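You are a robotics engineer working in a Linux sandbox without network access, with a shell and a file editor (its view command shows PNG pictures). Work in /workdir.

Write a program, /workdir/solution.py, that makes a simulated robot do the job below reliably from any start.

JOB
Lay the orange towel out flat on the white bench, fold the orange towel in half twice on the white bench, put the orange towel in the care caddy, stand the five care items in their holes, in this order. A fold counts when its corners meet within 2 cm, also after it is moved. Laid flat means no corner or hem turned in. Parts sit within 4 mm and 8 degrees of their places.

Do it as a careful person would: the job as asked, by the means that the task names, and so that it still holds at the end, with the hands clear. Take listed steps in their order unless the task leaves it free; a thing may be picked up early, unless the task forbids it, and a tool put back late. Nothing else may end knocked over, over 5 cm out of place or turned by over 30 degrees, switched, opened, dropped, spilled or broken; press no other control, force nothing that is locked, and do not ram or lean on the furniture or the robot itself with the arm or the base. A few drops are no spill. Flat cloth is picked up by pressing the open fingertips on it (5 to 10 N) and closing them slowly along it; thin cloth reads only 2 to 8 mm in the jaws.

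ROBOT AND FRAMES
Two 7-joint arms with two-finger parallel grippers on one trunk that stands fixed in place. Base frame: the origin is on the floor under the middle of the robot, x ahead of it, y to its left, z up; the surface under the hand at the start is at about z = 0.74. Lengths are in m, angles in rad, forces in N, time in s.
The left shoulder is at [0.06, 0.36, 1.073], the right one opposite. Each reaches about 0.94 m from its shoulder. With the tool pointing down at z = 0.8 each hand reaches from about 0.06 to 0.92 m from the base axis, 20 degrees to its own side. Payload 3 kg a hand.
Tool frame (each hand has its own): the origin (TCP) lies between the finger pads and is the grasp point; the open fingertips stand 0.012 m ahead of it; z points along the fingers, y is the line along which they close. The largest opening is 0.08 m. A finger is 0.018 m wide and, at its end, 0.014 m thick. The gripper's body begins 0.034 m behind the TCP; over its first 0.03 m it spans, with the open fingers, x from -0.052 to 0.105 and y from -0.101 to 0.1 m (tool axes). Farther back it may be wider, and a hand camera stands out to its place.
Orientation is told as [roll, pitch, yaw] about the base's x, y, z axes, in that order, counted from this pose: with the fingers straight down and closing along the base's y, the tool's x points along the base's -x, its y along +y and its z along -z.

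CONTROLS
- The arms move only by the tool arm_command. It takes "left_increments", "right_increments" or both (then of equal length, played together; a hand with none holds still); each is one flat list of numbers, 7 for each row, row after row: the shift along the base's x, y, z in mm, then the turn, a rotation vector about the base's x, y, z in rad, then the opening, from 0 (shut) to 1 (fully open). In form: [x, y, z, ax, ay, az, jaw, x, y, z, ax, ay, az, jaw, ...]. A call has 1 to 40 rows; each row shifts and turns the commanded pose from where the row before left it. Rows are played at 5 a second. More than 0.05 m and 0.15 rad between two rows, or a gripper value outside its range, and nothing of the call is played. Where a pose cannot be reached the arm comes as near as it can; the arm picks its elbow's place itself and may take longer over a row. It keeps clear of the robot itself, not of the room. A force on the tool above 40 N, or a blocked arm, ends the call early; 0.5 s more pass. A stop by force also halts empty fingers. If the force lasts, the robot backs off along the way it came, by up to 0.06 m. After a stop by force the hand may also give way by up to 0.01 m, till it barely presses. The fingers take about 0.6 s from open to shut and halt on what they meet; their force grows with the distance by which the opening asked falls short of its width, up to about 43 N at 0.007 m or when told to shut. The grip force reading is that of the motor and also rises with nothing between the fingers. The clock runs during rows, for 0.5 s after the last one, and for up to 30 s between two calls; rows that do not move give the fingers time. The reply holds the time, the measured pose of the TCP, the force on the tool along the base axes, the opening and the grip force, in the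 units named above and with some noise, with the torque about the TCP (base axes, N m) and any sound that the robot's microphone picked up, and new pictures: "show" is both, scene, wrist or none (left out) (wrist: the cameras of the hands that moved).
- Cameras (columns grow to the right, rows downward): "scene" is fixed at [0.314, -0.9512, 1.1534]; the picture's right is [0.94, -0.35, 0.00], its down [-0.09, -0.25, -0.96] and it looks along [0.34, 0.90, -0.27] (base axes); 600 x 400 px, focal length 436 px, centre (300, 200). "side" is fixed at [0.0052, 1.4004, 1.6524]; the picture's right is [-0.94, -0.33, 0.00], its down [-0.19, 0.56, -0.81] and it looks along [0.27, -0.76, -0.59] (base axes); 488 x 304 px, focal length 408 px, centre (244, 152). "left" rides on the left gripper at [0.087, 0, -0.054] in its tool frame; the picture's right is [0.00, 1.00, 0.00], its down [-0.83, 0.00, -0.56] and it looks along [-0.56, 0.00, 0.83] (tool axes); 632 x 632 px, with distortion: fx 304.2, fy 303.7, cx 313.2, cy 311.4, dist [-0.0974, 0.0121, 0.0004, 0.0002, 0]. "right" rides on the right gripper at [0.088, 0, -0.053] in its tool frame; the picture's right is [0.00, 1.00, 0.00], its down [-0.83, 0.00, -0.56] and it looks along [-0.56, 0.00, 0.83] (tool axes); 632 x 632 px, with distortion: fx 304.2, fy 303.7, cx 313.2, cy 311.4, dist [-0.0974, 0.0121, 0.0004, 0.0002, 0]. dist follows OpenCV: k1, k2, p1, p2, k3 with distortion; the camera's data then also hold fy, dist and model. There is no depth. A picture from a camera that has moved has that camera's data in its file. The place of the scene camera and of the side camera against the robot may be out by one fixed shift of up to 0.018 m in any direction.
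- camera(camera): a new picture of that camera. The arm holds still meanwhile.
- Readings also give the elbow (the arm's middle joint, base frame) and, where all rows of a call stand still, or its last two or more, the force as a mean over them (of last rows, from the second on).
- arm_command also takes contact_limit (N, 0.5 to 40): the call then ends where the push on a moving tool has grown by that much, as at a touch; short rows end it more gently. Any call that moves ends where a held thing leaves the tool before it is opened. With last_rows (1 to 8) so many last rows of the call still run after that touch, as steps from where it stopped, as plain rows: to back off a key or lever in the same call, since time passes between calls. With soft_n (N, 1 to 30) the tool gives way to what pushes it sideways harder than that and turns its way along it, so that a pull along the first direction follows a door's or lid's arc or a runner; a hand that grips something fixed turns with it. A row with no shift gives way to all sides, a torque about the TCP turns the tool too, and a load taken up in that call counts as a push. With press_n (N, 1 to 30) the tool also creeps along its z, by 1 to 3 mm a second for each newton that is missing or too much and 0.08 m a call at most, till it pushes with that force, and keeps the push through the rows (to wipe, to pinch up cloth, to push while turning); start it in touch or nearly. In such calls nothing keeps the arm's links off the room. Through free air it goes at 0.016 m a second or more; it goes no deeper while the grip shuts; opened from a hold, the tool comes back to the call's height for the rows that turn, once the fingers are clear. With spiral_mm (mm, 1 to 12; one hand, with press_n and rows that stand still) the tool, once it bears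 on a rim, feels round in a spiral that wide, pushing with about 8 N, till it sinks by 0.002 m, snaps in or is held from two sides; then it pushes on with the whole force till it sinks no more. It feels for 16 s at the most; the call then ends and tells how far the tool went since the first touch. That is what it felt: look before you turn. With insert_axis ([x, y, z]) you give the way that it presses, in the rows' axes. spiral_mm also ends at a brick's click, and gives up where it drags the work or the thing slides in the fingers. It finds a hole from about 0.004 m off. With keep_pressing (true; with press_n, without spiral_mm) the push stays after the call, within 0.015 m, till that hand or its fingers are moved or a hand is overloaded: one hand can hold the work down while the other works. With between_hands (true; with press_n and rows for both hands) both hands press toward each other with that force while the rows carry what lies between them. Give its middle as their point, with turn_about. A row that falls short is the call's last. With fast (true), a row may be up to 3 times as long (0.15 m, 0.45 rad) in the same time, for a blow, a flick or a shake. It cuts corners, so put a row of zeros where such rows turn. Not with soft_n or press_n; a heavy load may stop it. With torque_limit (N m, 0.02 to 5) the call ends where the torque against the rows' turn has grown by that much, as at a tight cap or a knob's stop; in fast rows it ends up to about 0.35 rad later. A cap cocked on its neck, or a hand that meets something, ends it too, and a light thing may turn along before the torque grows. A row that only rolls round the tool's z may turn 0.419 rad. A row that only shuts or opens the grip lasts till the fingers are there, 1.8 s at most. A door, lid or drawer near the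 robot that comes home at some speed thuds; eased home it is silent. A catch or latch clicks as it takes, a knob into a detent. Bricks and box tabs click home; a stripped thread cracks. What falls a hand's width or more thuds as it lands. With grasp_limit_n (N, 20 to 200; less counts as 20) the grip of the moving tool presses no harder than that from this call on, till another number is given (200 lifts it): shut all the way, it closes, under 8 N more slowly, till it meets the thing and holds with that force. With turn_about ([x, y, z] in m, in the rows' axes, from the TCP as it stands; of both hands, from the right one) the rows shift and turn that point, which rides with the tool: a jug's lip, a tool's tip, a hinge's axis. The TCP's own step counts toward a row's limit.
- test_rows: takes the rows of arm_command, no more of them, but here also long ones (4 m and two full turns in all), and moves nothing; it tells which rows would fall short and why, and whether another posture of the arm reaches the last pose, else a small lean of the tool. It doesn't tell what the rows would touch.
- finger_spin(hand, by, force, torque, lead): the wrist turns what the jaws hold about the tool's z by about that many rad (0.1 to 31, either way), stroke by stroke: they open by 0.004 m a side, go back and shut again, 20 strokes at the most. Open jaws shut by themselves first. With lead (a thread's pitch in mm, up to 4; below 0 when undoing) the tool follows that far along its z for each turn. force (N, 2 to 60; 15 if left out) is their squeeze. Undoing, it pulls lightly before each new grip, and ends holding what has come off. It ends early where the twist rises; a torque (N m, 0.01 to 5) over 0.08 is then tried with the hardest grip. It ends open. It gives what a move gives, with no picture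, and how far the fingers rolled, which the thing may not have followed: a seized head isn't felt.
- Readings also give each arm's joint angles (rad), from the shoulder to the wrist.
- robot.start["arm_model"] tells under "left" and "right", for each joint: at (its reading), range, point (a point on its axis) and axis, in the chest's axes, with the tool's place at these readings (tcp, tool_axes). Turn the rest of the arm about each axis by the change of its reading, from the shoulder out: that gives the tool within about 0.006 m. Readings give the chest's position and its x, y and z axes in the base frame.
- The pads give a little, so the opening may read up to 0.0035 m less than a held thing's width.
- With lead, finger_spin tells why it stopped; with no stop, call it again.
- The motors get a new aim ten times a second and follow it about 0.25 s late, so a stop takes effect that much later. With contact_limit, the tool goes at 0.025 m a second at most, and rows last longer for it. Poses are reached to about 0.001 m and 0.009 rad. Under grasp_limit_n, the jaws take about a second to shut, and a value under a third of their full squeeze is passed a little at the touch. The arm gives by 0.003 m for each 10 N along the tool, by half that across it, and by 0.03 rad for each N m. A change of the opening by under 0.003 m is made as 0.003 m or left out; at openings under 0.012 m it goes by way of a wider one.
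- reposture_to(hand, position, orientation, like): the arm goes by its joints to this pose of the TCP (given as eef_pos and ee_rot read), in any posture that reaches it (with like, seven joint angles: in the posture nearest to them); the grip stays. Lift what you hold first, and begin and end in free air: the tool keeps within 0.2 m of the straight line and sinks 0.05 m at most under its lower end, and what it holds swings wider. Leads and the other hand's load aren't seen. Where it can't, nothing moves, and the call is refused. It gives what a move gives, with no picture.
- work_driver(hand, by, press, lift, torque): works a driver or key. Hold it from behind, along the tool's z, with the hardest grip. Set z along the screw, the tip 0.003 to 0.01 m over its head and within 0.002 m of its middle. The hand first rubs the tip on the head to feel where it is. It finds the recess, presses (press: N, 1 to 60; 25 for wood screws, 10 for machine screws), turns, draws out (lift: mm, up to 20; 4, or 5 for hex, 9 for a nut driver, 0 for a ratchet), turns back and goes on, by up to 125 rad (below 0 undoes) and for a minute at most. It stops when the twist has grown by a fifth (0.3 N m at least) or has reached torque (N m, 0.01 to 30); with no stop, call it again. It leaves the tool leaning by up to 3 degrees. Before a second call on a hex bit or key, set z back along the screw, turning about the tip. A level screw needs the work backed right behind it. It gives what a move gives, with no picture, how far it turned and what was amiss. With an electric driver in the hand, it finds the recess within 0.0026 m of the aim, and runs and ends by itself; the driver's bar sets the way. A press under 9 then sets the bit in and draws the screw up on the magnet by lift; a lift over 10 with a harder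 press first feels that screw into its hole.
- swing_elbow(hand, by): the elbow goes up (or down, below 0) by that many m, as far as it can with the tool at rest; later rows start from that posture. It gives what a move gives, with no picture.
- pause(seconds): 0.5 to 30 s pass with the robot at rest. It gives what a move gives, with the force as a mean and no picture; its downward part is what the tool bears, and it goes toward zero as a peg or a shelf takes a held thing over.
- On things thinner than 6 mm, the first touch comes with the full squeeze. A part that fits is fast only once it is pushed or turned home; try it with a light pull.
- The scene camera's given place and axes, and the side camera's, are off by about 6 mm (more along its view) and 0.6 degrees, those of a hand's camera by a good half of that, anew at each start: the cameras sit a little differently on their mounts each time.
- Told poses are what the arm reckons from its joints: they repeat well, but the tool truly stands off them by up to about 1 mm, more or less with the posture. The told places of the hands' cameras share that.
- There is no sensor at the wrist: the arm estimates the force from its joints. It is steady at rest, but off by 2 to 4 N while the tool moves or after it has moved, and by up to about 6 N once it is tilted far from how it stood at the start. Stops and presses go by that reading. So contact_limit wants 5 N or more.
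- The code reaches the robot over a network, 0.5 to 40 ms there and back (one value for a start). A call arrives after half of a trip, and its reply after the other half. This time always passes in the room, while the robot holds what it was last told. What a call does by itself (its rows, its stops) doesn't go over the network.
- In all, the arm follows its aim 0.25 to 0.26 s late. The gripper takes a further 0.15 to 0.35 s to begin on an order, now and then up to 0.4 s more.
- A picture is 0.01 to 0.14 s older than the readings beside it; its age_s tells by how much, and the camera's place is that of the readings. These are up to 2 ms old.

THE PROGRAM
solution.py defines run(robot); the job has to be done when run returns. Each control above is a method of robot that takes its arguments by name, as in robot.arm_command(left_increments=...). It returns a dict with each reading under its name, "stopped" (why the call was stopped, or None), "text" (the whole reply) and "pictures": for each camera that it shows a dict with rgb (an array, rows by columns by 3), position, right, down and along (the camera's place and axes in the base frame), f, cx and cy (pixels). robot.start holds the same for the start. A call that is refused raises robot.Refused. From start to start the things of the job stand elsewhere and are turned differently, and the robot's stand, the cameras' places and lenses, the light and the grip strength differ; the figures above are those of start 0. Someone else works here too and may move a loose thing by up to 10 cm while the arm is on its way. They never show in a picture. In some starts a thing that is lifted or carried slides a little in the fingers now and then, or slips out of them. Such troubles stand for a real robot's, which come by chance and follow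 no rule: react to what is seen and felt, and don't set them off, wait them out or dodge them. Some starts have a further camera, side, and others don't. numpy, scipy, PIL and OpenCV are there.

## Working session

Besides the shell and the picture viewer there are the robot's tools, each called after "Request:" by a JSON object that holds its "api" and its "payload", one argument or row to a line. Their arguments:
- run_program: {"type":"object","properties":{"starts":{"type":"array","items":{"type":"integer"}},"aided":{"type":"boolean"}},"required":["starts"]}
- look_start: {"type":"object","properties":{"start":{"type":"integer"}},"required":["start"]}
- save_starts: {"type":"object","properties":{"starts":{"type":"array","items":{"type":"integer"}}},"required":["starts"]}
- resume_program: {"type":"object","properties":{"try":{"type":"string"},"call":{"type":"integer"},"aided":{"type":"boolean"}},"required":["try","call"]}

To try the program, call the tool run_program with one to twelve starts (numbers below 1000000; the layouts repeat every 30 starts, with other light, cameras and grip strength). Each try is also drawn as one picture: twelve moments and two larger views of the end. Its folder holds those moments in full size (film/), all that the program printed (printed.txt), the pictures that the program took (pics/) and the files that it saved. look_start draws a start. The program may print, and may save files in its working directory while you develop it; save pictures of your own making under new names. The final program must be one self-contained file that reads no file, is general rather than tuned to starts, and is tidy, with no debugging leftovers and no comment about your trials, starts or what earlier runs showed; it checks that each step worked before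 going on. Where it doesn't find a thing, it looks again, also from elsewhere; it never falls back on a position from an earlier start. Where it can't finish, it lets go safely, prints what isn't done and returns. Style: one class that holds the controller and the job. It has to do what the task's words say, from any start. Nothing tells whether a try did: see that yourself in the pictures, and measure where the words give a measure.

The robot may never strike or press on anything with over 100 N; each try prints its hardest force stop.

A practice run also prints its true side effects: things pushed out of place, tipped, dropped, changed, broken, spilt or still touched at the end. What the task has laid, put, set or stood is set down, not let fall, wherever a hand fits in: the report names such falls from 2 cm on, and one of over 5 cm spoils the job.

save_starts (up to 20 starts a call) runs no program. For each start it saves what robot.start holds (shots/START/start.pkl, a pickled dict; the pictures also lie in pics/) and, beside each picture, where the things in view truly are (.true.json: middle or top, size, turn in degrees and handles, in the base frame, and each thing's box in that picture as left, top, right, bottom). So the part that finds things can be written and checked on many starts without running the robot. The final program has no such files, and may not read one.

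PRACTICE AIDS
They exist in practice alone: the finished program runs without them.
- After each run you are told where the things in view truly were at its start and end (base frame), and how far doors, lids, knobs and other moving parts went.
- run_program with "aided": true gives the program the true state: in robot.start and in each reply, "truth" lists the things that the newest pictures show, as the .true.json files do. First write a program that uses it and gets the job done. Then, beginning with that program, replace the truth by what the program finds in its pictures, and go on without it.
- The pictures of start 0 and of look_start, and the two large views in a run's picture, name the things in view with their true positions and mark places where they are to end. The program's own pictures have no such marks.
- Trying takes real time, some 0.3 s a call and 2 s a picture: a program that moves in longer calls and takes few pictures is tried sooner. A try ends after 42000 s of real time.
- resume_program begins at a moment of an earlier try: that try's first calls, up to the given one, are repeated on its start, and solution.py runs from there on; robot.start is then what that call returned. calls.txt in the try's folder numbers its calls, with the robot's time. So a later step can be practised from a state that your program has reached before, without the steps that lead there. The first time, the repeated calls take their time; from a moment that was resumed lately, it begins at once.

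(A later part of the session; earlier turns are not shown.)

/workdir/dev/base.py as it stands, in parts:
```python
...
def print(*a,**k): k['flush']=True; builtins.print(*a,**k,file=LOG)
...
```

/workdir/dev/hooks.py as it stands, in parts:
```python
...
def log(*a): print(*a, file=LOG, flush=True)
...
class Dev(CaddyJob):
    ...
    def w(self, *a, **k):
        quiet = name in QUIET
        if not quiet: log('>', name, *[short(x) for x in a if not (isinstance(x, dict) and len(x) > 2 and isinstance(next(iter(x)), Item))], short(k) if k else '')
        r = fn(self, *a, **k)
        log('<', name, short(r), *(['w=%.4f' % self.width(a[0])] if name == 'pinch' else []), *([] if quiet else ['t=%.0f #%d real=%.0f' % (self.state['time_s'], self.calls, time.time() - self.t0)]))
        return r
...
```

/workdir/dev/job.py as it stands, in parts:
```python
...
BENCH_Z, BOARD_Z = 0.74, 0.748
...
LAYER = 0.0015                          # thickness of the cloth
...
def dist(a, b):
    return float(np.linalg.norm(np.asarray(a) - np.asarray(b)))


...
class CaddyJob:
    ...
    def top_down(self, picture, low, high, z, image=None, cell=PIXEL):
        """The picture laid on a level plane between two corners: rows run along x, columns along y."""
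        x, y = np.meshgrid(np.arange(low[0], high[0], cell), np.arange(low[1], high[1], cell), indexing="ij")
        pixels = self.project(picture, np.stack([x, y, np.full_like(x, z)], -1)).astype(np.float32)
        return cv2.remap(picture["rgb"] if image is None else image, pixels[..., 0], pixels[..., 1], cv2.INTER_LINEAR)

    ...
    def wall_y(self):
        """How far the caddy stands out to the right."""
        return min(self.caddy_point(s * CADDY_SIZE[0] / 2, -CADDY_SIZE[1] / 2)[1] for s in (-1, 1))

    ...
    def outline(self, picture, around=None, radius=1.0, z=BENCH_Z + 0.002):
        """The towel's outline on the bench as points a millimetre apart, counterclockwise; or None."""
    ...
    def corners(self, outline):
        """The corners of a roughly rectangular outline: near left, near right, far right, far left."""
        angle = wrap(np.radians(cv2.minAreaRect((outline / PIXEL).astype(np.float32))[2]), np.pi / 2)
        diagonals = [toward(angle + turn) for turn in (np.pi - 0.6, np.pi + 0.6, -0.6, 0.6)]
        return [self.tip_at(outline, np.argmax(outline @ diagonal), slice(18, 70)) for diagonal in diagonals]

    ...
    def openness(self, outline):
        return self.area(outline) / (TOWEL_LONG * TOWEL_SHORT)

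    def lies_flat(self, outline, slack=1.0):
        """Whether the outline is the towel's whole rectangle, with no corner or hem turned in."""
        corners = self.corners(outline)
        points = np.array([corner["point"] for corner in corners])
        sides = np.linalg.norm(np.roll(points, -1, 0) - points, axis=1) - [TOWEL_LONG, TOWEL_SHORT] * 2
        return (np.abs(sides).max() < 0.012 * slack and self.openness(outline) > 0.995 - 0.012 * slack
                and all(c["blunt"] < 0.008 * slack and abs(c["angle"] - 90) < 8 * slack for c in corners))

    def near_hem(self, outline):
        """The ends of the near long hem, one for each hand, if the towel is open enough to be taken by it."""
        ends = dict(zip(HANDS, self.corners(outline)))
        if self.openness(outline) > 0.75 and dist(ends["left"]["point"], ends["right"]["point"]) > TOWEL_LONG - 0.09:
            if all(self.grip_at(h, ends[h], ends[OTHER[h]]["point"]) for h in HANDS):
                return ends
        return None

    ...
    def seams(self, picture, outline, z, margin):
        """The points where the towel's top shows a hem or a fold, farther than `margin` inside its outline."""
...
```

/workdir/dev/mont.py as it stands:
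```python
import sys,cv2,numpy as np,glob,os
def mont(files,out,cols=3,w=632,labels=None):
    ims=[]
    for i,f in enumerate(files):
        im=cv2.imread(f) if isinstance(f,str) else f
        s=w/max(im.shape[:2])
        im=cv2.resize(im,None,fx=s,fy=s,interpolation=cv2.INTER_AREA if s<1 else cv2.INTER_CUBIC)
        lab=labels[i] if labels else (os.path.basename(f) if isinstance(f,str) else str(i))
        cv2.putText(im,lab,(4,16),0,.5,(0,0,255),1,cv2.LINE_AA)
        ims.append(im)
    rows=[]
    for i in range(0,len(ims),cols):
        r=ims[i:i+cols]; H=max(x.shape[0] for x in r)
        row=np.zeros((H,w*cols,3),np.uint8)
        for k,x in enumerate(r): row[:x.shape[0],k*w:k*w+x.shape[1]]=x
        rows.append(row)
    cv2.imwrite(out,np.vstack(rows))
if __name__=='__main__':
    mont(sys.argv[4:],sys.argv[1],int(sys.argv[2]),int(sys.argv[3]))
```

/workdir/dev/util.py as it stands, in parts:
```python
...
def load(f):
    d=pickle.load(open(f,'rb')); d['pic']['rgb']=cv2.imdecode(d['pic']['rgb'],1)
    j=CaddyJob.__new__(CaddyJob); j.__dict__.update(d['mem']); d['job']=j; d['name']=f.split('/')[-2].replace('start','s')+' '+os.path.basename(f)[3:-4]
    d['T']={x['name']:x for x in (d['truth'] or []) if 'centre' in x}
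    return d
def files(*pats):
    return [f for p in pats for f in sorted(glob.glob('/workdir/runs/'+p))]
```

```bash
cd /workdir/dev; cat util.py; cat p[0-9]_*.py > job.py; cat > t43.py <<'EOF'
from util import *
import sys
# lay_flat looks of a run: top-down crops with the lies_flat figures
ims=[];L=[]
for f in [x for p in sys.argv[1:] for x in files(p)]:
    d=load(f); j=d['job']; o=j.outline(d['pic'])
    if o is None: continue
    low=np.array([0.25,j.wall_y()-0.55]); v=j.top_down(d['pic'],low,low+0.55,0.742)[::-1,::-1,::-1].copy()
    c=j.corners(o); P=np.array([x['point'] for x in c]); sides=np.linalg.norm(np.roll(P,-1,0)-P,axis=1)-[0.392,0.288]*2
    print(d['name'],'op %.3f'%j.openness(o),(1000*sides).round().astype(int),[round(1000*x['blunt']) for x in c],[round(x['angle']) for x in c],int(j.lies_flat(o,2.5)),int(j.lies_flat(o)),int(bool(j.near_hem(o))))
    ims.append(v); L.append(d['name'])
mont(ims,'/workdir/v/a.png',6,300,L)
EOF
python3 t43.py '077_start576/*lay_flat.pkl'
```

```text
import sys,glob,pickle,os,cv2,numpy as np
sys.path.insert(0,'/workdir/dev')
from mont import mont
from job import *
np.set_printoptions(precision=4,suppress=True,linewidth=200)
def load(f):
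    d=pickle.load(open(f,'rb')); d['pic']['rgb']=cv2.imdecode(d['pic']['rgb'],1)
    j=CaddyJob.__new__(CaddyJob); j.__dict__.update(d['mem']); d['job']=j; d['name']=f.split('/')[-2].replace('start','s')+' '+os.path.basename(f)[3:-4]
    d['T']={x['name']:x for x in (d['truth'] or []) if 'centre' in x}
    return d
def files(*pats):
    return [f for p in pats for f in sorted(glob.glob('/workdir/runs/'+p))]
077_s576 006_r_lay_flat op 0.205 [-246 -158 -183 -187] [7, 8, 12, 2] [124, 123, 67, 109] 0 0 0
077_s576 014_r_lay_flat op 0.864 [-24  -5 -33 -30] [10, 2, 12, 8] [106, 89, 79, 50] 0 0 1
077_s576 017_r_lay_flat op 0.998 [-24   3  -2 -23] [2, 10, 5, 4] [98, 90, 89, 112] 0 0 1
077_s576 020_r_lay_flat op 0.996 [-11  -3 -18  -7] [15, 3, 8, 1] [92, 93, 93, 86] 1 0 1
077_s576 025_r_lay_flat op 1.004 [-14   2  -3  -3] [14, 2, 6, 4] [93, 94, 90, 83] 1 0 1
077_s576 028_r_lay_flat op 1.002 [  2 -43   1  -8] [3, 0, 5, 5] [91, 126, 87, 102] 0 0 1
077_s576 031_r_lay_flat op 0.974 [-50   3 -68   4] [14, 1, 0, 3] [101, 100, 142, 86] 0 0 1
077_s576 034_r_lay_flat op 1.000 [-53  10   4 -18] [7, 7, 4, 4] [92, 123, 87, 108] 0 0 1
077_s576 037_r_lay_flat op 1.012 [-18  -4  -8  -3] [14, 4, 1, 3] [98, 89, 99, 96] 1 0 1
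077_s576 042_r_lay_flat op 1.018 [-22   5   0   0] [14, 3, 2, 3] [98, 92, 92, 91] 1 0 1
077_s576 045_r_lay_flat op 1.006 [-10   5   2 -20] [3, 3, 5, 6] [101, 91, 88, 104] 1 0 1
077_s576 050_r_lay_flat op 1.014 [ -8   5 -19  -2] [4, 4, 5, 14] [97, 93, 89, 96] 1 0 1
077_s576 054_r_lay_flat op 1.005 [-18  -9 -21   3] [2, 11, 3, 15] [90, 94, 94, 97] 1 0 1
077_s576 059_r_lay_flat op 1.007 [-13 -10 -28   4] [2, 17, 1, 15] [90, 91, 97, 95] 1 0 1
077_s576 062_r_lay_flat op 0.997 [-38 -22  -2   4] [13, 1, 2, 3] [101, 99, 110, 91] 0 0 1
077_s576 079_r_lay_flat op 0.271 [-124 -232 -201 -139] [2, 1, 0, 1] [113, 111, 144, 87] 0 0 0
077_s576 089_r_lay_flat op 1.004 [  6   7 -25  -1] [1, 6, 6, 14] [89, 88, 90, 88] 1 0 1
077_s576 094_r_lay_flat op 1.007 [  6   4 -25  -1] [2, 6, 5, 15] [91, 88, 91, 92] 1 0 1
077_s576 098_r_lay_flat op 0.433 [-131 -146 -178  -20] [4, 0, 0, 16] [80, 101, 100, 91] 0 0 0
077_s576 123_r_lay_flat op 0.167 [-308 -128 -338 -121] [12, 0, 2, 3] [75, 158, 139, 93] 0 0 0
077_s576 134_r_lay_flat op 0.895 [-11  -8  -9 -49] [13, 3, 9, 1] [93, 91, 83, 87] 0 0 1
077_s576 138_r_lay_flat op 1.018 [  3  -2  -1 -12] [2, 4, 1, 1] [91, 94, 95, 102] 1 0 1
077_s576 143_r_lay_flat op 1.021 [ 5  7 -3 -2] [3, 4, 3, 2] [90, 91, 90, 95] 1 1 1
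```

View /workdir/v/a.png

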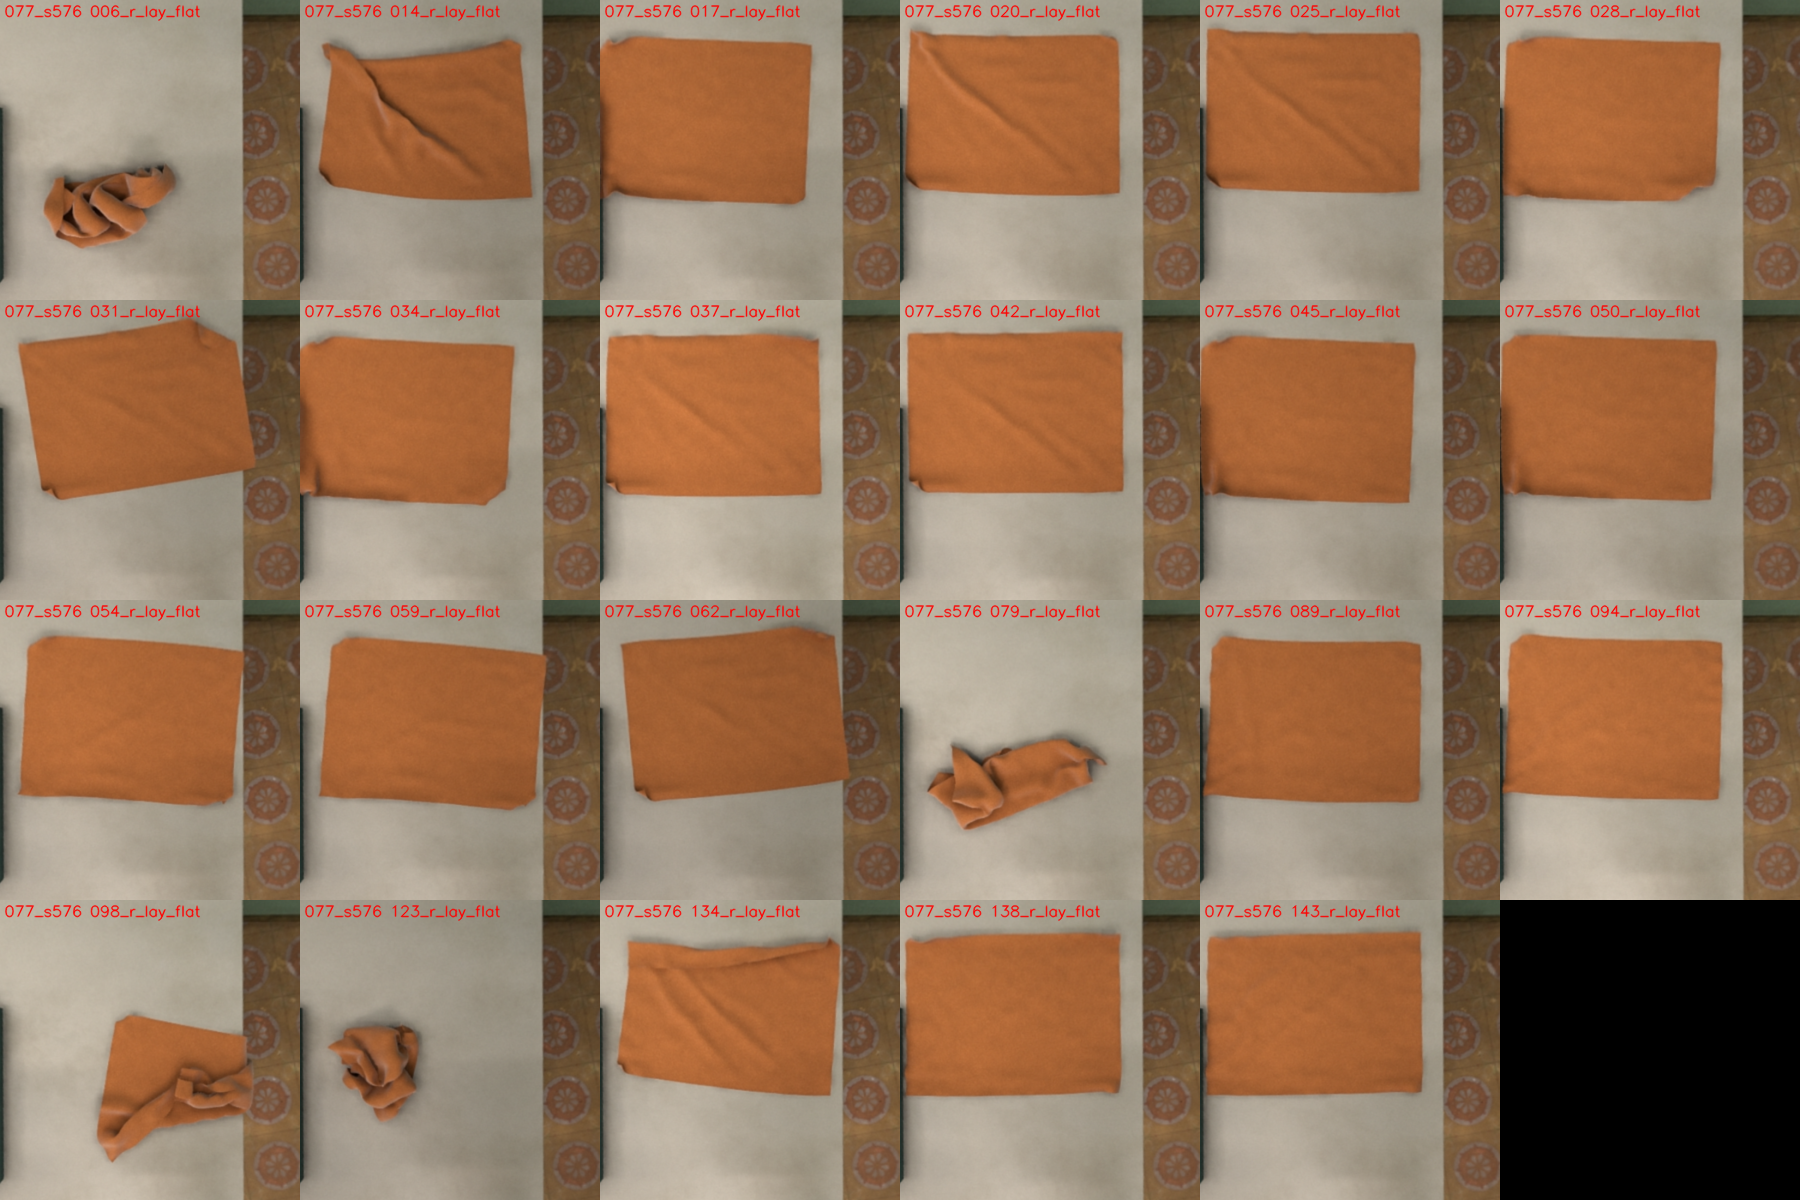

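```bash
cd /workdir/dev; cat > t44.py <<'EOF'
import sys,glob,re,ast,numpy as np
# per uncurl: corner order, whether pressed, true height before -> after
for f in [f for a in sys.argv[1:] for f in sorted(glob.glob('/workdir/runs/%s*/log.txt'%a))]:
    L=open(f).read().split('\n'); out=[]; k=0
    for i,l in enumerate(L):
        if l.startswith('> uncurl'):
            p=np.array(re.search(r'tip\[(.*?)\]',l).group(1).split(),float)
            j=i
            while not L[j].startswith('< uncurl'): j+=1
            n=sum(x.startswith('      #') for x in L[i:j])
            def z(lines):
                for x in lines:
                    m=re.match(r'   PIC \d+ #\d+ right \w+ \((\[\[.*\]\]), ([\d.]+)\)',x)
                    if m:
                        T=np.array(ast.literal_eval(m.group(1))); t=T[np.argmin(np.linalg.norm(T[:,:2]-p,axis=1))]; return round(1000*(t[2]-.741))
            out.append('%s%s%s>%s'%(['nl','nr','fr','fl'][k%4],'' if n>3 else '!',z(L[i:j]),z(L[j:])) + (' |' if k%4==3 else '')); k+=1
    print(f.split('/')[-2][-3:],' '.join(out))
EOF
python3 t44.py 077
```

```text
563 nl!0>0 nr2>1 fr1>1 fl0>0 |
564 nl7>4 nr2>2 fr1>0 fl0>0 | nl12>2 nr13>5 fr0>0 fl0>0 |
565 nl0>0 nr0>0 fr6>1 fl1>1 |
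566 nl8>0 nr0>0 fr6>0 fl0>0 |
567 nl8>4 nr11>3 fr0>0 fl0>0 |
568 nl!9>9 nr2>0 fr13>11 fl2>1 | nl12>3 nr0>0 fr1>0 fl0>0 | nl5>1 nr0>0 fr1>0 fl0>0 |
569 nl7>0 nr0>0 fr0>0 fl25>13 | nl9>5 nr0>0 fr0>0 fl0>0 | nl!7>7 nr0>0 fr0>0 fl0>0 | nl11>0 nr0>0 fr0>0 fl0>0 | nl!13>13 nr31>29 fr14>4 fl9>0 | nl!17>17 nr17>9 fr4>3 fl21>6 | nl!4>4 nr16>13 fr3>3 fl18>11 |
572 nl!1>1 nr0>0 fr0>0 fl0>0 | nl14>10 nr2>1 fr12>11 fl11>2 |
574 nl2>1 nr0>0 fr0>0 fl1>1 |
576 nl!21>21 nr1>4 fr1>0 fl2>3 | nl!11>11 nr0>0 fr22>7 fl0>0 | nl!0>0 nr0>0 fr1>1 fl0>0 | nl8>5 nr2>0 fr0>0 fl0>0 | nl!8>8 nr3>4 fr0>0 fl0>0 | nl!3>3 nr0>0 fr17>7 fl2>0 |
578 nl0>0 nr11>5 fr10>8 fl0>0 |
579 nl17>0 nr1>1 fr7>0 fl5>1 |
```

```bash
cd /workdir/runs; for d in 077_start*; do echo $d $(grep '^STATE end' $d/log.txt | cut -d'|' -f1); done; grep '^STATE' 077_start578/log.txt | cut -c1-200; for s in 565 568 576; do grep -n -i 'stop' 077_start$s/log.txt | grep -v 'contact' | cut -c1-250 | head -5; done
```

```text
077_start563 STATE end L [-4 -3 4]=6 R [-6 3 -2]=7 in [-2 10 -7]=12 out [ 0 4 -1]=4 z [11 4 6 7] w 80.1 80.1
077_start564 STATE end L [-2 -2 1]=3 R [-6 3 0]=7 in [-7 5 -8]=12 out [-3 0 -7]=8 z [12 4 4 11] w 79.6 79.9
077_start565 STATE end L [-10 0 2]=10 R [-4 1 -3]=5 in [ 2 8 -5]=10 out [-4 7 0]=8 z [9 4 7 7] w 79.8 80.1
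077_start566 STATE end L [-4 -1 1]=4 R [-8 1 -3]=9 in [-6 6 -7]=11 out [-2 4 -3]=5 z [11 4 7 10] w 79.7 79.4
077_start567 STATE end L [ 0 -1 2]=2 R [-3 0 -1]=3 in [-8 5 -9]=13 out [-5 4 -6]=9 z [13 4 5 11] w 80.0 79.9
077_start568 STATE end L [-6 11 1]=13 R [11 10 0]=15 in [ 5 -393 7]=393 out [ -12 -392 8]=392 z [1 8 8 0] w 80.0 80.0
077_start569 STATE end L [-2 0 2]=3 R [-5 1 -4]=6 in [-5 9 -6]=12 out [-2 8 0]=8 z [10 4 8 8] w 80.0 79.4
077_start572 STATE end L [-7 -6 -7]=12 R [ -4 -8 -13]=16 in [ -2 -395 0]=395 out [ -5 -393 6]=393 z [ 0 0 13 7] w 80.1 79.5
077_start574 STATE end L [-1 -1 6]=6 R [-6 2 0]=6 in [-10 6 -7]=14 out [-5 3 -1]=6 z [11 4 4 5] w 79.6 79.8
077_start576 STATE end L [ 2 -1 1]=2 R [-5 -1 -2]=5 in [-11 2 -11]=16 out [-4 2 -8]=9 z [15 4 6 14] w 80.1 80.1
077_start578 STATE end L [-9 14 3]=17 R [ 1 4 -4]=6 in [ 4 9 -9]=13 out [-6 19 -2]=20 z [13 4 8 10] w 79.9 80.1
077_start579 STATE end L [-1 -6 3]=7 R [-6 5 0]=8 in [-7 12 -9]=17 out [-2 1 -6]=6 z [13 4 4 10] w 79.9 79.6
STATE flat L [-290  -15    0]=290 R [-290  -16   -3]=290 in [  13 -391    6]=391 out [  13 -390    9]=390 z [0 6 9 0] w 80.1 79.9 | [ 0.425 -0.043  0.438 -0.434  0.728 -0.418  0.715 -0.028]
STATE fold1 L [ 9 -7  3]=12 R [  3 -12 -11]=17 in [   6 -394   -6]=394 out [  12 -389    8]=389 z [ 6  0 11  3] w 79.9 80.1 | [ 0.549 -0.044  0.555 -0.438  0.552 -0.426  0.54  -0.037]
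STATE fold2 L [10 -6  1]=12 R [ 0  7 10]=12 in [ 7 11 14]=19 out [17 -2  5]=18 z [ 2 16  6  1] w 79.9 80.1 | [ 0.551 -0.085  0.558 -0.074  0.558 -0.081  0.541 -0.079]
STATE fold2 L [-9 14  3]=17 R [ 1  4 -4]=6 in [ 4  9 -9]=13 out [-6 19 -2]=20 z [13  4  8 10] w 79.9 80.1 | [0.569 0.168 0.573 0.177 0.572 0.173 0.578 0.154]
STATE end L [-9 14  3]=17 R [ 1  4 -4]=6 in [ 4  9 -9]=13 out [-6 19 -2]=20 z [13  4  8 10] w 79.9 80.1 | [0.569 0.168 0.573 0.177 0.572 0.173 0.578 0.154]
129:      TEXT ['stopped in row 3 (right hand): the held thing left the tool; the commanded pose is now the measured one']
171:      TEXT ['stopped in row 1 (right hand): the force on the tool passed its limit at 53 N (the readings are from after the stop); the commanded pose is now the measured one']
144:      TEXT ['stopped in row 3 (right hand): the held thing left the tool; the commanded pose is now the measured one']
218:      TEXT ['stopped in row 7 (left hand): the held thing left the tool; the commanded pose is now the measured one']
679:      TEXT ['stopped in row 3 (right hand): the held thing left the tool; the commanded pose is now the measured one']
874:      TEXT ['stopped in row 4 (right hand): the force on the tool passed its limit at 59 N (the readings are from after the stop); the commanded pose is now the measured one']
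141:      TEXT ['stopped in row 3 (right hand): the held thing left the tool; the commanded pose is now the measured one']
204:      TEXT ['stopped in row 3 (right hand): the held thing left the tool; the commanded pose is now the measured one']
352:      TEXT ['stopped in row 3 (right hand): the held thing left the tool; the commanded pose is now the measured one']
381:      TEXT ['stopped in row 3 (right hand): the force on the tool passed its limit at 55 N (the readings are from after the stop); the commanded pose is now the measured one']
418:      TEXT ['stopped in row 3 (right hand): the held thing left the tool; the commanded pose is now the measured one']
```

```bash
cd /workdir/runs; sed -n 165,176p 077_start565/log.txt | cut -c1-190; echo; sed -n 868,878p 077_start568/log.txt | cut -c1-190; echo;  grep -n -B6 -A2 'passed its limit' 077_start576/log.txt | cut -c1-170 | head -60
```

```text
      #121 t=249.7 r[ 0.453 -0.361  0.84  -0.008 -0.003 -0.731] F[-1.0, -0.1, 0.1] w0.0297 g0  Q [ 0.2   0.06 -0.19  2.74  0.03  0.34  0.71]
   PIC 23 #122 right uncurl ([[0.708, 0.02, 0.742], [0.416, 0.0, 0.741], [0.429, -0.386, 0.741], [0.719, -0.376, 0.747]], 1.0)
      #123 t=253.1 r[ 0.447 -0.368  0.756  0.     0.    -0.74 ] F[-0.8, -2.6, -0.8] w0.0297 g0  Q [ 0.06  0.36 -0.04  2.71  0.18  0.08  0.58]
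      #124 t=255.2 r[ 0.447 -0.368  0.754  0.     0.    -0.74 ] F[-1.8, -3.8, 2.7] w0.0297 g0  Q [ 0.06  0.37 -0.04  2.7   0.18  0.07  0.58]
      #125 t=256.5 r[ 0.446 -0.368  0.754 -0.001 -0.001 -0.74 ] F[-1.1, -1.0, 1.3] w0.0297 g0  Q [ 0.06  0.37 -0.04  2.7   0.18  0.07  0.59]
      #126 t=257.1 r[ 0.447 -0.368  0.754 -0.001 -0.001 -0.74 ] F[0.5, -1.5, -0.8] w0.0297 g0  Q [ 0.06  0.37 -0.04  2.7   0.18  0.07  0.58]
      TEXT ['stopped in row 1 (right hand): the force on the tool passed its limit at 53 N (the readings are from after the stop); the commanded pose is now the measured one']
      #127 t=259.4 r[ 0.447 -0.368  0.754 -0.002 -0.002 -0.74 ] F[-0.7, -2.3, 1.9] w0.0297 g0  Q [ 0.07  0.37 -0.04  2.7   0.18  0.08  0.59]
      #128 t=260.5 r[ 0.447 -0.368  0.793 -0.002 -0.002 -0.74 ] F[-1.5, -2.6, -3.0] w0.0300 g0  Q [ 0.13  0.22 -0.12  2.74  0.13  0.18  0.63]
< uncurl None t=260 #128 real=856
> uncurl tip[ 0.715 -0.379] a92 f0.3 l0.392/0.293 
      #129 t=263.6 r[ 0.695 -0.358  0.84  -0.    -0.003  0.782] F[-1.2, -2.9, -1.3] w0.0300 g0  Q [-0.07  0.58  0.08  1.89 -0.07  0.68 -0.74]

      #641 t=1362.5 r[ 0.443 -0.41   0.841  0.     0.003 -0.876] F[0.4, -0.3, 1.2] w0.0304 g0  Q [-0.    0.05 -0.12  2.77  0.02  0.32  0.73]
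   PIC 110 #642 right uncurl ([[0.435, -0.044, 0.742], [0.726, -0.06, 0.741], [0.708, -0.449, 0.742], [0.43, -0.423, 0.741]], 0.97)
      #643 t=1365.8 r[ 0.44  -0.418  0.755  0.     0.    -0.871] F[0.3, 0.5, 1.8] w0.0304 g0  Q [-0.1   0.36 -0.02  2.71  0.12  0.07  0.63]
      #644 t=1367.9 r[ 0.44  -0.418  0.754  0.     0.    -0.871] F[-0.8, 0.3, 3.2] w0.0304 g0  Q [-0.1   0.36 -0.02  2.71  0.12  0.07  0.63]
      #645 t=1369.2 r[ 0.44  -0.418  0.754 -0.002 -0.001 -0.871] F[-1.2, -0.4, 6.8] w0.0304 g0  Q [-0.1   0.37 -0.02  2.71  0.12  0.07  0.63]
      #646 t=1370.4 r[ 0.441 -0.417  0.754 -0.    -0.003 -0.871] F[0.0, 0.1, 1.8] w0.0281 g3  Q [-0.09  0.36 -0.03  2.71  0.12  0.07  0.64]
      TEXT ['stopped in row 4 (right hand): the force on the tool passed its limit at 59 N (the readings are from after the stop); the commanded pose is now the measured one']
      #647 t=1378.0 r[ 0.442 -0.417  0.754  0.    -0.004 -0.871] F[-0.4, -0.1, 4.4] w0.0301 g0  Q [-0.09  0.37 -0.03  2.71  0.12  0.07  0.64]
      #648 t=1379.2 r[ 0.442 -0.417  0.793  0.    -0.004 -0.871] F[0.9, 0.1, 0.9] w0.0303 g0  Q [-0.04  0.22 -0.09  2.75  0.09  0.18  0.66]
< uncurl None t=1379 #648 real=3645
> uncurl tip[ 0.709 -0.449] a93 f0.4 l0.389/0.281 

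375-      #279 t=630.8 r[ 0.448 -0.325  0.84  -0.004 -0.001  2.323] F[1.3, 0.3, 0.4] w0.0299 g0  Q [ 0.39  0.06 -0.29  2.76  0.05  0.34 -2.26]
376-   PIC 47 #280 right uncurl ([[0.721, -0.353, 0.741], [0.427, -0.344, 0.741], [0.441, 0.032, 0.741], [0.714, 0.015, 0.741]], 0.98)
377-      #281 t=634.1 r[ 0.444 -0.327  0.756  0.006  0.001  2.318] F[2.1, -1.0, 0.4] w0.0299 g0  Q [ 0.23  0.36 -0.07  2.7   0.34  0.07 -2.49]
378-      #282 t=636.2 r[ 0.444 -0.327  0.754  0.006  0.001  2.318] F[1.8, -0.5, 2.1] w0.0299 g0  Q [ 0.23  0.37 -0.06  2.7   0.35  0.07 -2.49]
379-      #283 t=637.5 r[ 0.444 -0.326  0.754  0.006  0.001  2.318] F[1.4, 0.3, 2.2] w0.0299 g0  Q [ 0.23  0.37 -0.06  2.7   0.34  0.07 -2.49]
380-      #284 t=638.5 r[ 0.445 -0.327  0.755  0.006  0.001  2.318] F[2.7, -0.9, -0.1] w0.0299 g0  Q [ 0.23  0.37 -0.07  2.7   0.34  0.07 -2.49]
381:      TEXT ['stopped in row 3 (right hand): the force on the tool passed its limit at 55 N (the readings are from after the stop); the commanded pose is now the measu
382-      #285 t=646.7 r[ 0.445 -0.327  0.754  0.004  0.001  2.318] F[0.4, -1.0, 1.2] w0.0301 g0  Q [ 0.23  0.37 -0.07  2.7   0.34  0.07 -2.49]
383-      #286 t=647.8 r[ 0.444 -0.327  0.793  0.005  0.001  2.318] F[1.1, -0.9, -1.2] w0.0303 g0  Q [ 0.34  0.22 -0.2   2.74  0.24  0.18 -2.41]
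--
455-      #342 t=777.9 r[ 0.448 -0.366  0.84  -0.001  0.001 -0.763] F[0.5, -1.5, 0.5] w0.0301 g0  Q [ 0.17  0.05 -0.18  2.76  0.04  0.33  0.72]
456-   PIC 56 #343 right uncurl ([[0.703, -0.405, 0.742], [0.424, -0.369, 0.743], [0.44, 0.007, 0.746], [0.712, -0.03, 0.741]], 0.98)
457-      #344 t=781.4 r[ 0.451 -0.37   0.756 -0.002  0.002 -0.771] F[0.5, -1.3, 0.6] w0.0301 g0  Q [ 0.05  0.37 -0.04  2.69  0.18  0.09  0.61]
458-      #345 t=783.5 r[ 0.451 -0.37   0.754 -0.004 -0.    -0.771] F[-0.7, -0.7, 4.7] w0.0303 g0  Q [ 0.06  0.37 -0.04  2.69  0.18  0.09  0.61]
459-      #346 t=784.8 r[ 0.451 -0.37   0.754 -0.006 -0.001 -0.771] F[-1.7, -0.9, 9.8] w0.0303 g0  Q [ 0.06  0.37 -0.04  2.69  0.18  0.09  0.61]
460-      #347 t=785.9 r[ 0.451 -0.37   0.755 -0.008 -0.006 -0.774] F[0.6, -1.8, 0.4] w0.0231 g0  Q [ 0.08  0.37 -0.06  2.69  0.18  0.1   0.62]
461:      TEXT ['stopped in row 2 (right hand): the force on the tool passed its limit at 49 N (the readings are from after the stop); the commanded pose is now the measu
462-      #348 t=787.0 r[ 0.451 -0.37   0.793 -0.008 -0.006 -0.772] F[-1.2, -0.7, -0.1] w0.0304 g0  Q [ 0.14  0.23 -0.14  2.72  0.12  0.2   0.66]
463-< uncurl None t=787 #348 real=2095
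--
489-   PIC 60 #367 left take ([[0.697, -0.413, 0.741], [0.42, -0.373, 0.741], [0.441, 0.006, 0.745], [0.715, -0.035, 0.741]], 0.99)
490-   PIC 61 #368 right take ([[0.697, -0.413, 0.741], [0.42, -0.373, 0.741], [0.441, 0.006, 0.745], [0.715, -0.035, 0.741]], 0.99)
491-      #369 t=829.1 l[ 0.443 -0.013  0.764 -0.003 -0.006 -1.623] F[1.3, 2.9, 3.5] w0.0357 g0 r[ 0.434 -0.354  0.764 -0.002  0.002  1.534] F[1.3, -1.2, -0.7] w0.0366 g0
492-      #370 t=831.7 l[ 0.444 -0.014  0.754 -0.001 -0.006 -1.623] F[-0.2, 2.0, 2.6] w0.0357 g0 r[ 0.435 -0.354  0.754  0.     0.002  1.534] F[0.7, -1.4, 3.3] w0.0355 g0
493-      #371 t=833.0 l[ 0.444 -0.014  0.754 -0.    -0.005 -1.623] F[-0.9, 2.7, 5.8] w0.0355 g0 r[ 0.434 -0.355  0.754 -0.002  0.002  1.534] F[1.2, -1.7, 0.2] w0.0355 g0
494-      #372 t=834.4 l[ 0.444 -0.014  0.754  0.007 -0.007 -1.625] F[-0.9, 1.3, 1.9] w0.0357 g0 r[ 0.434 -0.354  0.754 -0.002  0.002  1.534] F[-0.3, -1.4, 1.4] w0.0355 g
495:      TEXT ['stopped in row 4 (right hand): the force on the tool passed its limit at 60 N (the readings are from after the stop); the commanded pose is now the measu
496-      #373 t=837.1 l[ 0.444 -0.014  0.754  0.005 -0.005 -1.623] F[-0.9, 2.6, 5.2] w0.0075 g1 r[ 0.434 -0.354  0.754 -0.002  0.002  1.534] F[0.3, -1.2, 4.0] w0.0073 g0
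497-      #374 t=838.0 l[ 0.444 -0.014  0.754  0.005 -0.005 -1.623] F[-1.2, 2.3, 5.2] w0.0014 g28 r[ 0.434 -0.354  0.754  0.     0.002  1.534] F[0.8, -1.5, 3.4] w0.0026 g
```

```bash
cd /workdir; python3 - <<'EOF'
import json,glob
for s in (0,2,6,13,20):
    f=sorted(glob.glob('shots/%d/pics/*.true.json'%s))
    T={}
    for x in f:
        d=json.load(open(x)); d=d if isinstance(d,list) else d.get('things',d)
        for t in d: T[t['name']]=t
    print(s,[(k,v.get('centre',v.get('top')),v.get('size')) for k,v in T.items() if 'bench' in k or 'wall' in k or 'shelf' in k], [k for k in T][:20])
EOF
cd runs; grep -h -o 'passed its limit at [0-9]* N' 0[5-7]*/log.txt | awk '{print $5}' | sort -n | tr '\n' ' '
```

```text
0 [('white bench', [0.64, 0.179, 0.74], [1.154, 0.78])] ['orange towel', 'white bench', 'care caddy', 'green solution bottle', 'mini whitener bottle', 'round dauber brush', 'suede eraser', 'cedar block', 'stock board', 'folded grey shorts', 'folded black shorts']
2 [('white bench', [0.69, -0.021, 0.74], [1.154, 0.78])] ['orange towel', 'white bench', 'care caddy', 'green solution bottle', 'mini whitener bottle', 'round dauber brush', 'suede eraser', 'cedar block', 'stock board', 'folded grey shorts', 'folded black shorts', 'blue work shorts']
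6 [('white bench', [0.64, 0.179, 0.74], [1.154, 0.78])] ['orange towel', 'white bench', 'care caddy', 'green solution bottle', 'mini whitener bottle', 'round dauber brush', 'suede eraser', 'cedar block', 'stock board', 'folded grey shorts', 'folded black shorts']
13 [('white bench', [0.64, -0.021, 0.74], [1.154, 0.78])] ['orange towel', 'white bench', 'care caddy', 'green solution bottle', 'mini whitener bottle', 'round dauber brush', 'suede eraser', 'cedar block', 'stock board', 'folded grey shorts', 'blue work shorts', 'folded black shorts']
20 [('white bench', [0.74, 0.029, 0.74], [1.154, 0.78])] ['orange towel', 'white bench', 'care caddy', 'green solution bottle', 'mini whitener bottle', 'round dauber brush', 'suede eraser', 'cedar block', 'stock board', 'folded grey shorts', 'folded black shorts']
40 40 40 40 43 45 46 46 47 48 49 49 50 53 54 55 55 55 55 57 59 60 66 
```

View /workdir/start0/pics/000_scene.png

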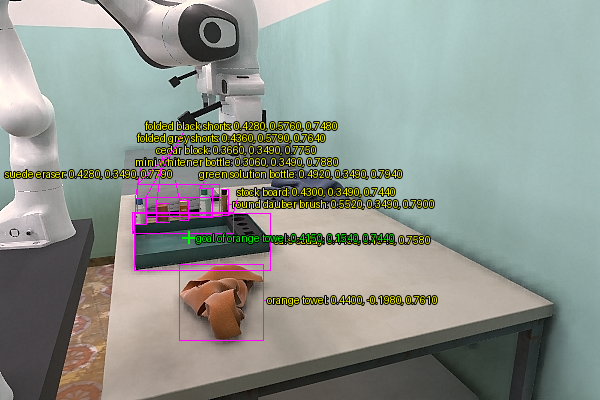

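```bash
cd /workdir/dev; cat > t45.py <<'EOF'
import sys,glob,re,numpy as np
low=[]
for f in [f for a in sys.argv[1:] for f in sorted(glob.glob('/workdir/runs/%s*/log.txt'%a))]:
    L=open(f).read().split('\n'); ctx=[]
    for i,l in enumerate(L):
        if l.startswith('> '): ctx.append(l.split()[1])
        if l.startswith('< ') and ctx and ctx[-1]==l.split()[1]: ctx.pop()
        m=re.search(r' r\[(.*?)\] F',l)
        if m and l.startswith('      #'):
            p=np.array(m.group(1).split(),float)
            if p[2]<0.7555 and abs(p[3:5]).max()<0.05: low.append(np.hypot(p[0]-.06,p[1]+.36))
        m=re.search(r'\((\w+) hand\): the force on the tool passed its limit at (\d+)',l)
        if m:
            h=m.group(1)[0]; p=np.array(re.search(r' %s\[(.*?)\] F'%h,L[i-1]).group(1).split(),float)
            print(f.split('/')[-2],m.group(2),h,p[:3],'r=%.3f'%np.hypot(p[0]-.06,p[1]-(.36 if h=='l' else -.36)),ctx[-2:])
print(np.histogram(low,np.arange(0.33,0.5,0.01)))
EOF
python3 t45.py 05 06 07
```

```text
054_start440 46 r [ 0.615 -0.556  0.731] r=0.589 []
054_start440 49 r [ 0.616 -0.554  0.731] r=0.589 []
054_start440 66 r [ 0.615 -0.545  0.733] r=0.585 []
054_start440 47 r [ 0.614 -0.544  0.732] r=0.584 []
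054_start440 54 r [ 0.613 -0.537  0.731] r=0.581 []
054_start440 55 r [ 0.614 -0.539  0.731] r=0.582 []
062_start455 40 l [0.494 0.249 0.834] r=0.448 ['stand', 'close_on']
062_start470 55 r [ 0.412 -0.504  0.754] r=0.380 ['lay_flat', 'take']
064_start482 45 l [ 0.429 -0.278  0.879] r=0.737 ['lay_flat']
064_start486 55 r [ 0.455 -0.328  0.754] r=0.396 ['lay_flat', 'take']
064_start486 57 r [ 0.457 -0.325  0.754] r=0.399 ['lay_flat', 'take']
064_start496 40 l [0.357 0.147 0.822] r=0.365 ['stand', 'close_on']
069_start510 50 l [0.589 0.225 0.846] r=0.546 ['set_upright', 'draw_out']
069_start510 43 l [0.59  0.226 0.83 ] r=0.547 ['set_upright', 'draw_out']
069_start511 40 l [0.489 0.159 0.801] r=0.474 ['set_upright', 'draw_out']
072_start552 48 r [ 0.42  -0.513  0.754] r=0.391 ['lay_flat', 'take']
072_start557 40 r [ 0.52  -0.212  0.752] r=0.483 ['take_diagonal', 'take']
077_start565 53 r [ 0.447 -0.368  0.754] r=0.387 ['lay_flat', 'uncurl']
077_start568 59 r [ 0.441 -0.417  0.754] r=0.385 ['lay_flat', 'uncurl']
077_start572 46 r [ 0.398 -0.221  0.754] r=0.365 ['lay_flat', 'uncurl']
077_start576 55 r [ 0.445 -0.327  0.755] r=0.386 ['lay_flat', 'uncurl']
077_start576 49 r [ 0.451 -0.37   0.755] r=0.391 ['lay_flat', 'uncurl']
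077_start576 60 r [ 0.434 -0.354  0.754] r=0.374 ['lay_flat', 'take']
(array([ 29,  68, 178, 271, 351, 396, 236, 121,  77, 116, 150,  95, 126,
        91,  86, 122]), array([0.33, 0.34, 0.35, 0.36, 0.37, 0.38, 0.39, 0.4 , 0.41, 0.42, 0.43,
       0.44, 0.45, 0.46, 0.47, 0.48, 0.49]))
```

```bash
cd /workdir/dev; cat > t46.py <<'EOF'
import sys,glob,re,ast,numpy as np
from itertools import combinations
# true offsets at the last fold-1 close look against the final error
for f in [f for a in sys.argv[1:] for f in sorted(glob.glob('/workdir/runs/%s*/log.txt'%a))]:
    L=open(f).read().split('\n'); T=None; T0=None; f1=None; f2=None
    for i,l in enumerate(L):
        m=re.match(r'   PIC \d+ #\d+ right \w+ \((\[\[.*\]\]), ([\d.]+)\)',l)
        if m: T=np.array(ast.literal_eval(m.group(1)))
        if l.startswith('STATE flat'): T0=[np.argmax(T[:, :2] @ d) for d in ([-1, 1], [-1, -1], [1, -1], [1, 1])]; f1=None
        if l.startswith('> fold_across'): f1=T[T0]
        if l.startswith('> stow'): f2=T[T0]
        if l.startswith('< stow True') and f1 is not None:
            for x in L[i:]:
                m=re.match(r'   PIC \d+ #\d+ right \w+ \((\[\[.*\]\]), ([\d.]+)\)',x)
                if m: E=np.array(ast.literal_eval(m.group(1)))[T0]; break
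            d=lambda T,a,b:np.rint(1000*(T[a]-T[b])).astype(int); w=lambda T:max((round(1000*np.linalg.norm(T[a]-T[b])),'%d%d'%(a,b)) for a,b in combinations(range(4),2))
            print(f.split('/')[-2].replace('_start',' '),'L',d(f1,0,3),'R',d(f1,1,2),'| f2',*w(f2),'| end',*w(E),'rel0',d(E,1,0),d(E,2,0),d(E,3,0))
EOF
python3 t46.py 072 073 074 075 076 077 | tr -s ' '
```

```text
072 544 L [ 7 13 -9] R [-1 6 -2] | f2 20 23 | end 21 23 rel0 [-7 3 -7] [ 0 3 -5] [ -8 -16 -4]
072 545 L [-6 2 2] R [-7 2 -1] | f2 15 02 | end 8 13 rel0 [-2 -4 -7] [ 1 1 -5] [ 2 -2 0]
072 547 L [-5 -1 -3] R [ -1 -3 -13] | f2 12 13 | end 12 01 rel0 [-8 4 -8] [-2 1 -3] [ 1 5 -1]
072 548 L [ 12 15 -10] R [-2 5 -3] | f2 24 23 | end 19 23 rel0 [-10 3 -9] [-3 3 -7] [ -8 -15 -9]
072 551 L [-5 -3 -2] R [ 5 -6 -14] | f2 20 23 | end 21 23 rel0 [ -2 7 -18] [ -9 -12 -12] [ 6 2 -11]
072 552 L [-5 4 0] R [-6 0 -3] | f2 13 01 | end 11 01 rel0 [-7 -3 -8] [-3 1 -7] [ 1 -2 -4]
072 555 L [-6 -3 -3] R [ -6 -8 -10] | f2 12 01 | end 14 01 rel0 [-7 9 -8] [-4 8 -3] [ 2 6 -4]
072 557 L [ 6 9 -14] R [-8 0 0] | f2 21 23 | end 19 23 rel0 [-4 -1 -6] [ 1 2 -4] [-10 -14 -4]
072 559 L [-5 8 0] R [-9 18 0] | f2 21 01 | end 18 13 rel0 [ -8 1 -11] [ 2 -4 -10] [ 3 -9 -1]
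072 562 L [-4 9 -5] R [ 2 8 -1] | f2 21 01 | end 16 01 rel0 [-13 2 -9] [-3 2 -8] [-4 -1 -6]
077 563 L [-5 -6 -1] R [-7 -4 -3] | f2 11 02 | end 12 01 rel0 [-2 10 -7] [ 4 7 -5] [ 4 3 -4]
077 564 L [-4 -2 -1] R [-4 -4 0] | f2 10 02 | end 12 13 rel0 [-7 5 -8] [-1 2 -8] [ 2 2 -1]
077 565 L [-2 -6 -2] R [-4 -3 -4] | f2 10 02 | end 12 13 rel0 [ 2 8 -5] [ 6 7 -2] [10 0 -2]
077 566 L [-5 -3 -1] R [-7 -2 -2] | f2 9 02 | end 13 13 rel0 [-6 6 -7] [ 2 5 -4] [ 4 1 -1]
077 567 L [-4 -1 -1] R [-7 -5 0] | f2 14 02 | end 13 01 rel0 [-8 5 -9] [-5 5 -8] [ 0 1 -2]
077 568 L [-4 -5 -2] R [ -1 -8 -12] | f2 12 01 | end 20 13 rel0 [ -5 15 -13] [ 2 7 -7] [ 8 1 -9]
077 569 L [ -4 4 -12] R [-3 -1 -5] | f2 19 01 | end 12 13 rel0 [-5 9 -6] [ 0 8 -2] [ 2 0 -2]
077 572 L [-23 -21 0] R [-8 -5 0] | f2 36 02 | end 32 02 rel0 [ 10 24 -17] [ 15 24 -15] [ 18 19 -14]
077 574 L [-5 1 -3] R [-5 1 -1] | f2 9 02 | end 14 01 rel0 [-10 6 -7] [-4 4 -7] [ 1 1 -6]
077 576 L [-7 6 0] R [-5 1 -5] | f2 11 13 | end 16 01 rel0 [-11 2 -11] [-6 3 -9] [-2 1 -1]
077 578 L [ 9 -7 2] R [ 1 -13 -10] | f2 21 13 | end 24 13 rel0 [ 4 9 -9] [ 3 5 -5] [ 9 -14 -3]
077 579 L [-8 -1 -5] R [-6 -4 0] | f2 11 01 | end 17 01 rel0 [-7 12 -9] [-1 7 -9] [ 1 6 -3]
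```

```bash
cd /workdir/dev; cat t40.py; cat > t47.py <<'EOF'
from util import *
import re
for run in [r for a in sys.argv[1:] for r in sorted(glob.glob('/workdir/runs/%s*'%a))]:
    L=open(run+'/log.txt').read().split('\n'); out=[]
    for i,l in enumerate(L):
        m=re.match(r'> layers_meet tip\[(.*?)\].* (\d) $',l)
        if not m: continue
        p=np.array(m.group(1).split(),float); layers=int(m.group(2))
        n=next(int(x.split()[1]) for x in L[i:] if x.startswith('   PIC'))
        d=load(glob.glob(run+'/my_%03d_*'%n)[0]); j=d['job']; z=BENCH_Z+LAYER*layers
        o=j.outline(d['pic'],p,0.07,z)
        T=np.array(d['T']['orange towel']['own_corners']); T=T[np.linalg.norm(T[:,:2]-p,axis=1)<0.06]
        w=max([dist(a[:2],b[:2]) for a,b in combinations(T,2)] or [0])
        dep=0
        for mg in np.arange(0.006,0.02,0.001):
            if (np.linalg.norm(j.seams(d['pic'],o,z,mg)-p,axis=1)<0.05).any(): dep=mg
        out.append('%d:%.0f/%.0f'%(layers,1000*w,1000*dep))
    print(run[-3:],' '.join(out))
EOF
python3 t47.py 077
```

```text
import sys
from util import *
# close looks of layers_meet
tiles = []
for f in files(*[a + '*/my_*_layers_meet.pkl' for a in sys.argv[1:]]):
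    d = load(f); p = d['pic']; j = d['job']; c = p['position'][:2]; e = -1; G = []
    layers = 7 if c[1] > j.wall_y() else 4
    if 'orange towel' in d['T']:
        T = np.array(d['T']['orange towel']['own_corners']); G = T
        if np.ptp(T[:, 1]) > 0.2: layers = 2; G = T[np.abs(T[:, 1] - c[1]) < 0.15]
        e = max([dist(a, b) for a, b in combinations(G, 2)] or [0])
    z = 0.74 + 0.0015 * layers; low = c - 0.05
    v = np.ascontiguousarray(j.top_down(p, low, c + 0.05, z, cell=0.0005)[:200,:200][::-1, ::-1])
    px = lambda q: tuple((199 - (q[:2] - low)[::-1] / 0.0005).round().astype(int).tolist())
    o = j.outline(p, c, 0.07, z); depth = 0; b = 0
    if o is not None:
        s = j.seams(p, o, z, 0.005); s = s[np.linalg.norm(s - c, axis=1) < 0.05]
        for q in s: cv2.circle(v, px(q), 0, (255, 255, 0), -1)
        depth = np.sort(cdist(s, o).min(1))[-min(8, len(s))] if len(s) else 0
        b = j.tip_at(o, np.argmin(o @ unit(o.mean(0) - c)), slice(18, 45))['blunt']
    for q in G: cv2.circle(v, px(q), 2, (0, 0, 255), -1)
    cv2.putText(v, d['name'][5:12] + ' L%d e%.0f d%.0f b%.0f' % (layers, 1000 * e, 1000 * depth, 1000 * b), (2, 12), 0, 0.42, (255, 0, 0) if e > 0.0195 else (0, 0, 0)); tiles.append(v)
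n = min(8, len(tiles)); print(len(tiles)); k = int(os.environ.get('K', 0)); tiles = tiles[k:k + 48]; tiles += [tiles[0] * 0] * (-len(tiles) % n)
cv2.imwrite('/workdir/v/a.png', np.vstack([np.hstack(tiles[i:i + n]) for i in range(0, len(tiles), n)])[:, :, ::-1])
563 2:8/6 2:8/0 4:11/6 7:10/9
564 2:7/6 2:7/6 2:6/6 2:4/6 4:4/7 7:9/7
565 2:5/0 2:6/0 4:10/0 7:11/11
566 2:7/0 2:6/6 4:9/6 7:11/8
567 2:9/6 2:4/6 4:10/7 7:9/7
568 2:8/6 2:6/0 4:11/7 7:19/15 2:16/16 2:15/16
569 2:6/6 2:7/6 2:3/6 2:6/6 4:14/11 7:11/7
572 2:9/6 2:31/6 4:36/8 7:28/15 2:8/7 2:9/6
574 2:5/6 2:5/6 4:7/9 7:12/0
576 2:5/6 2:9/6 4:9/12 7:11/6
578 2:13/10 2:11/7 4:17/6 7:24/10
579 2:7/0 2:8/0 4:7/6 7:14/10
```

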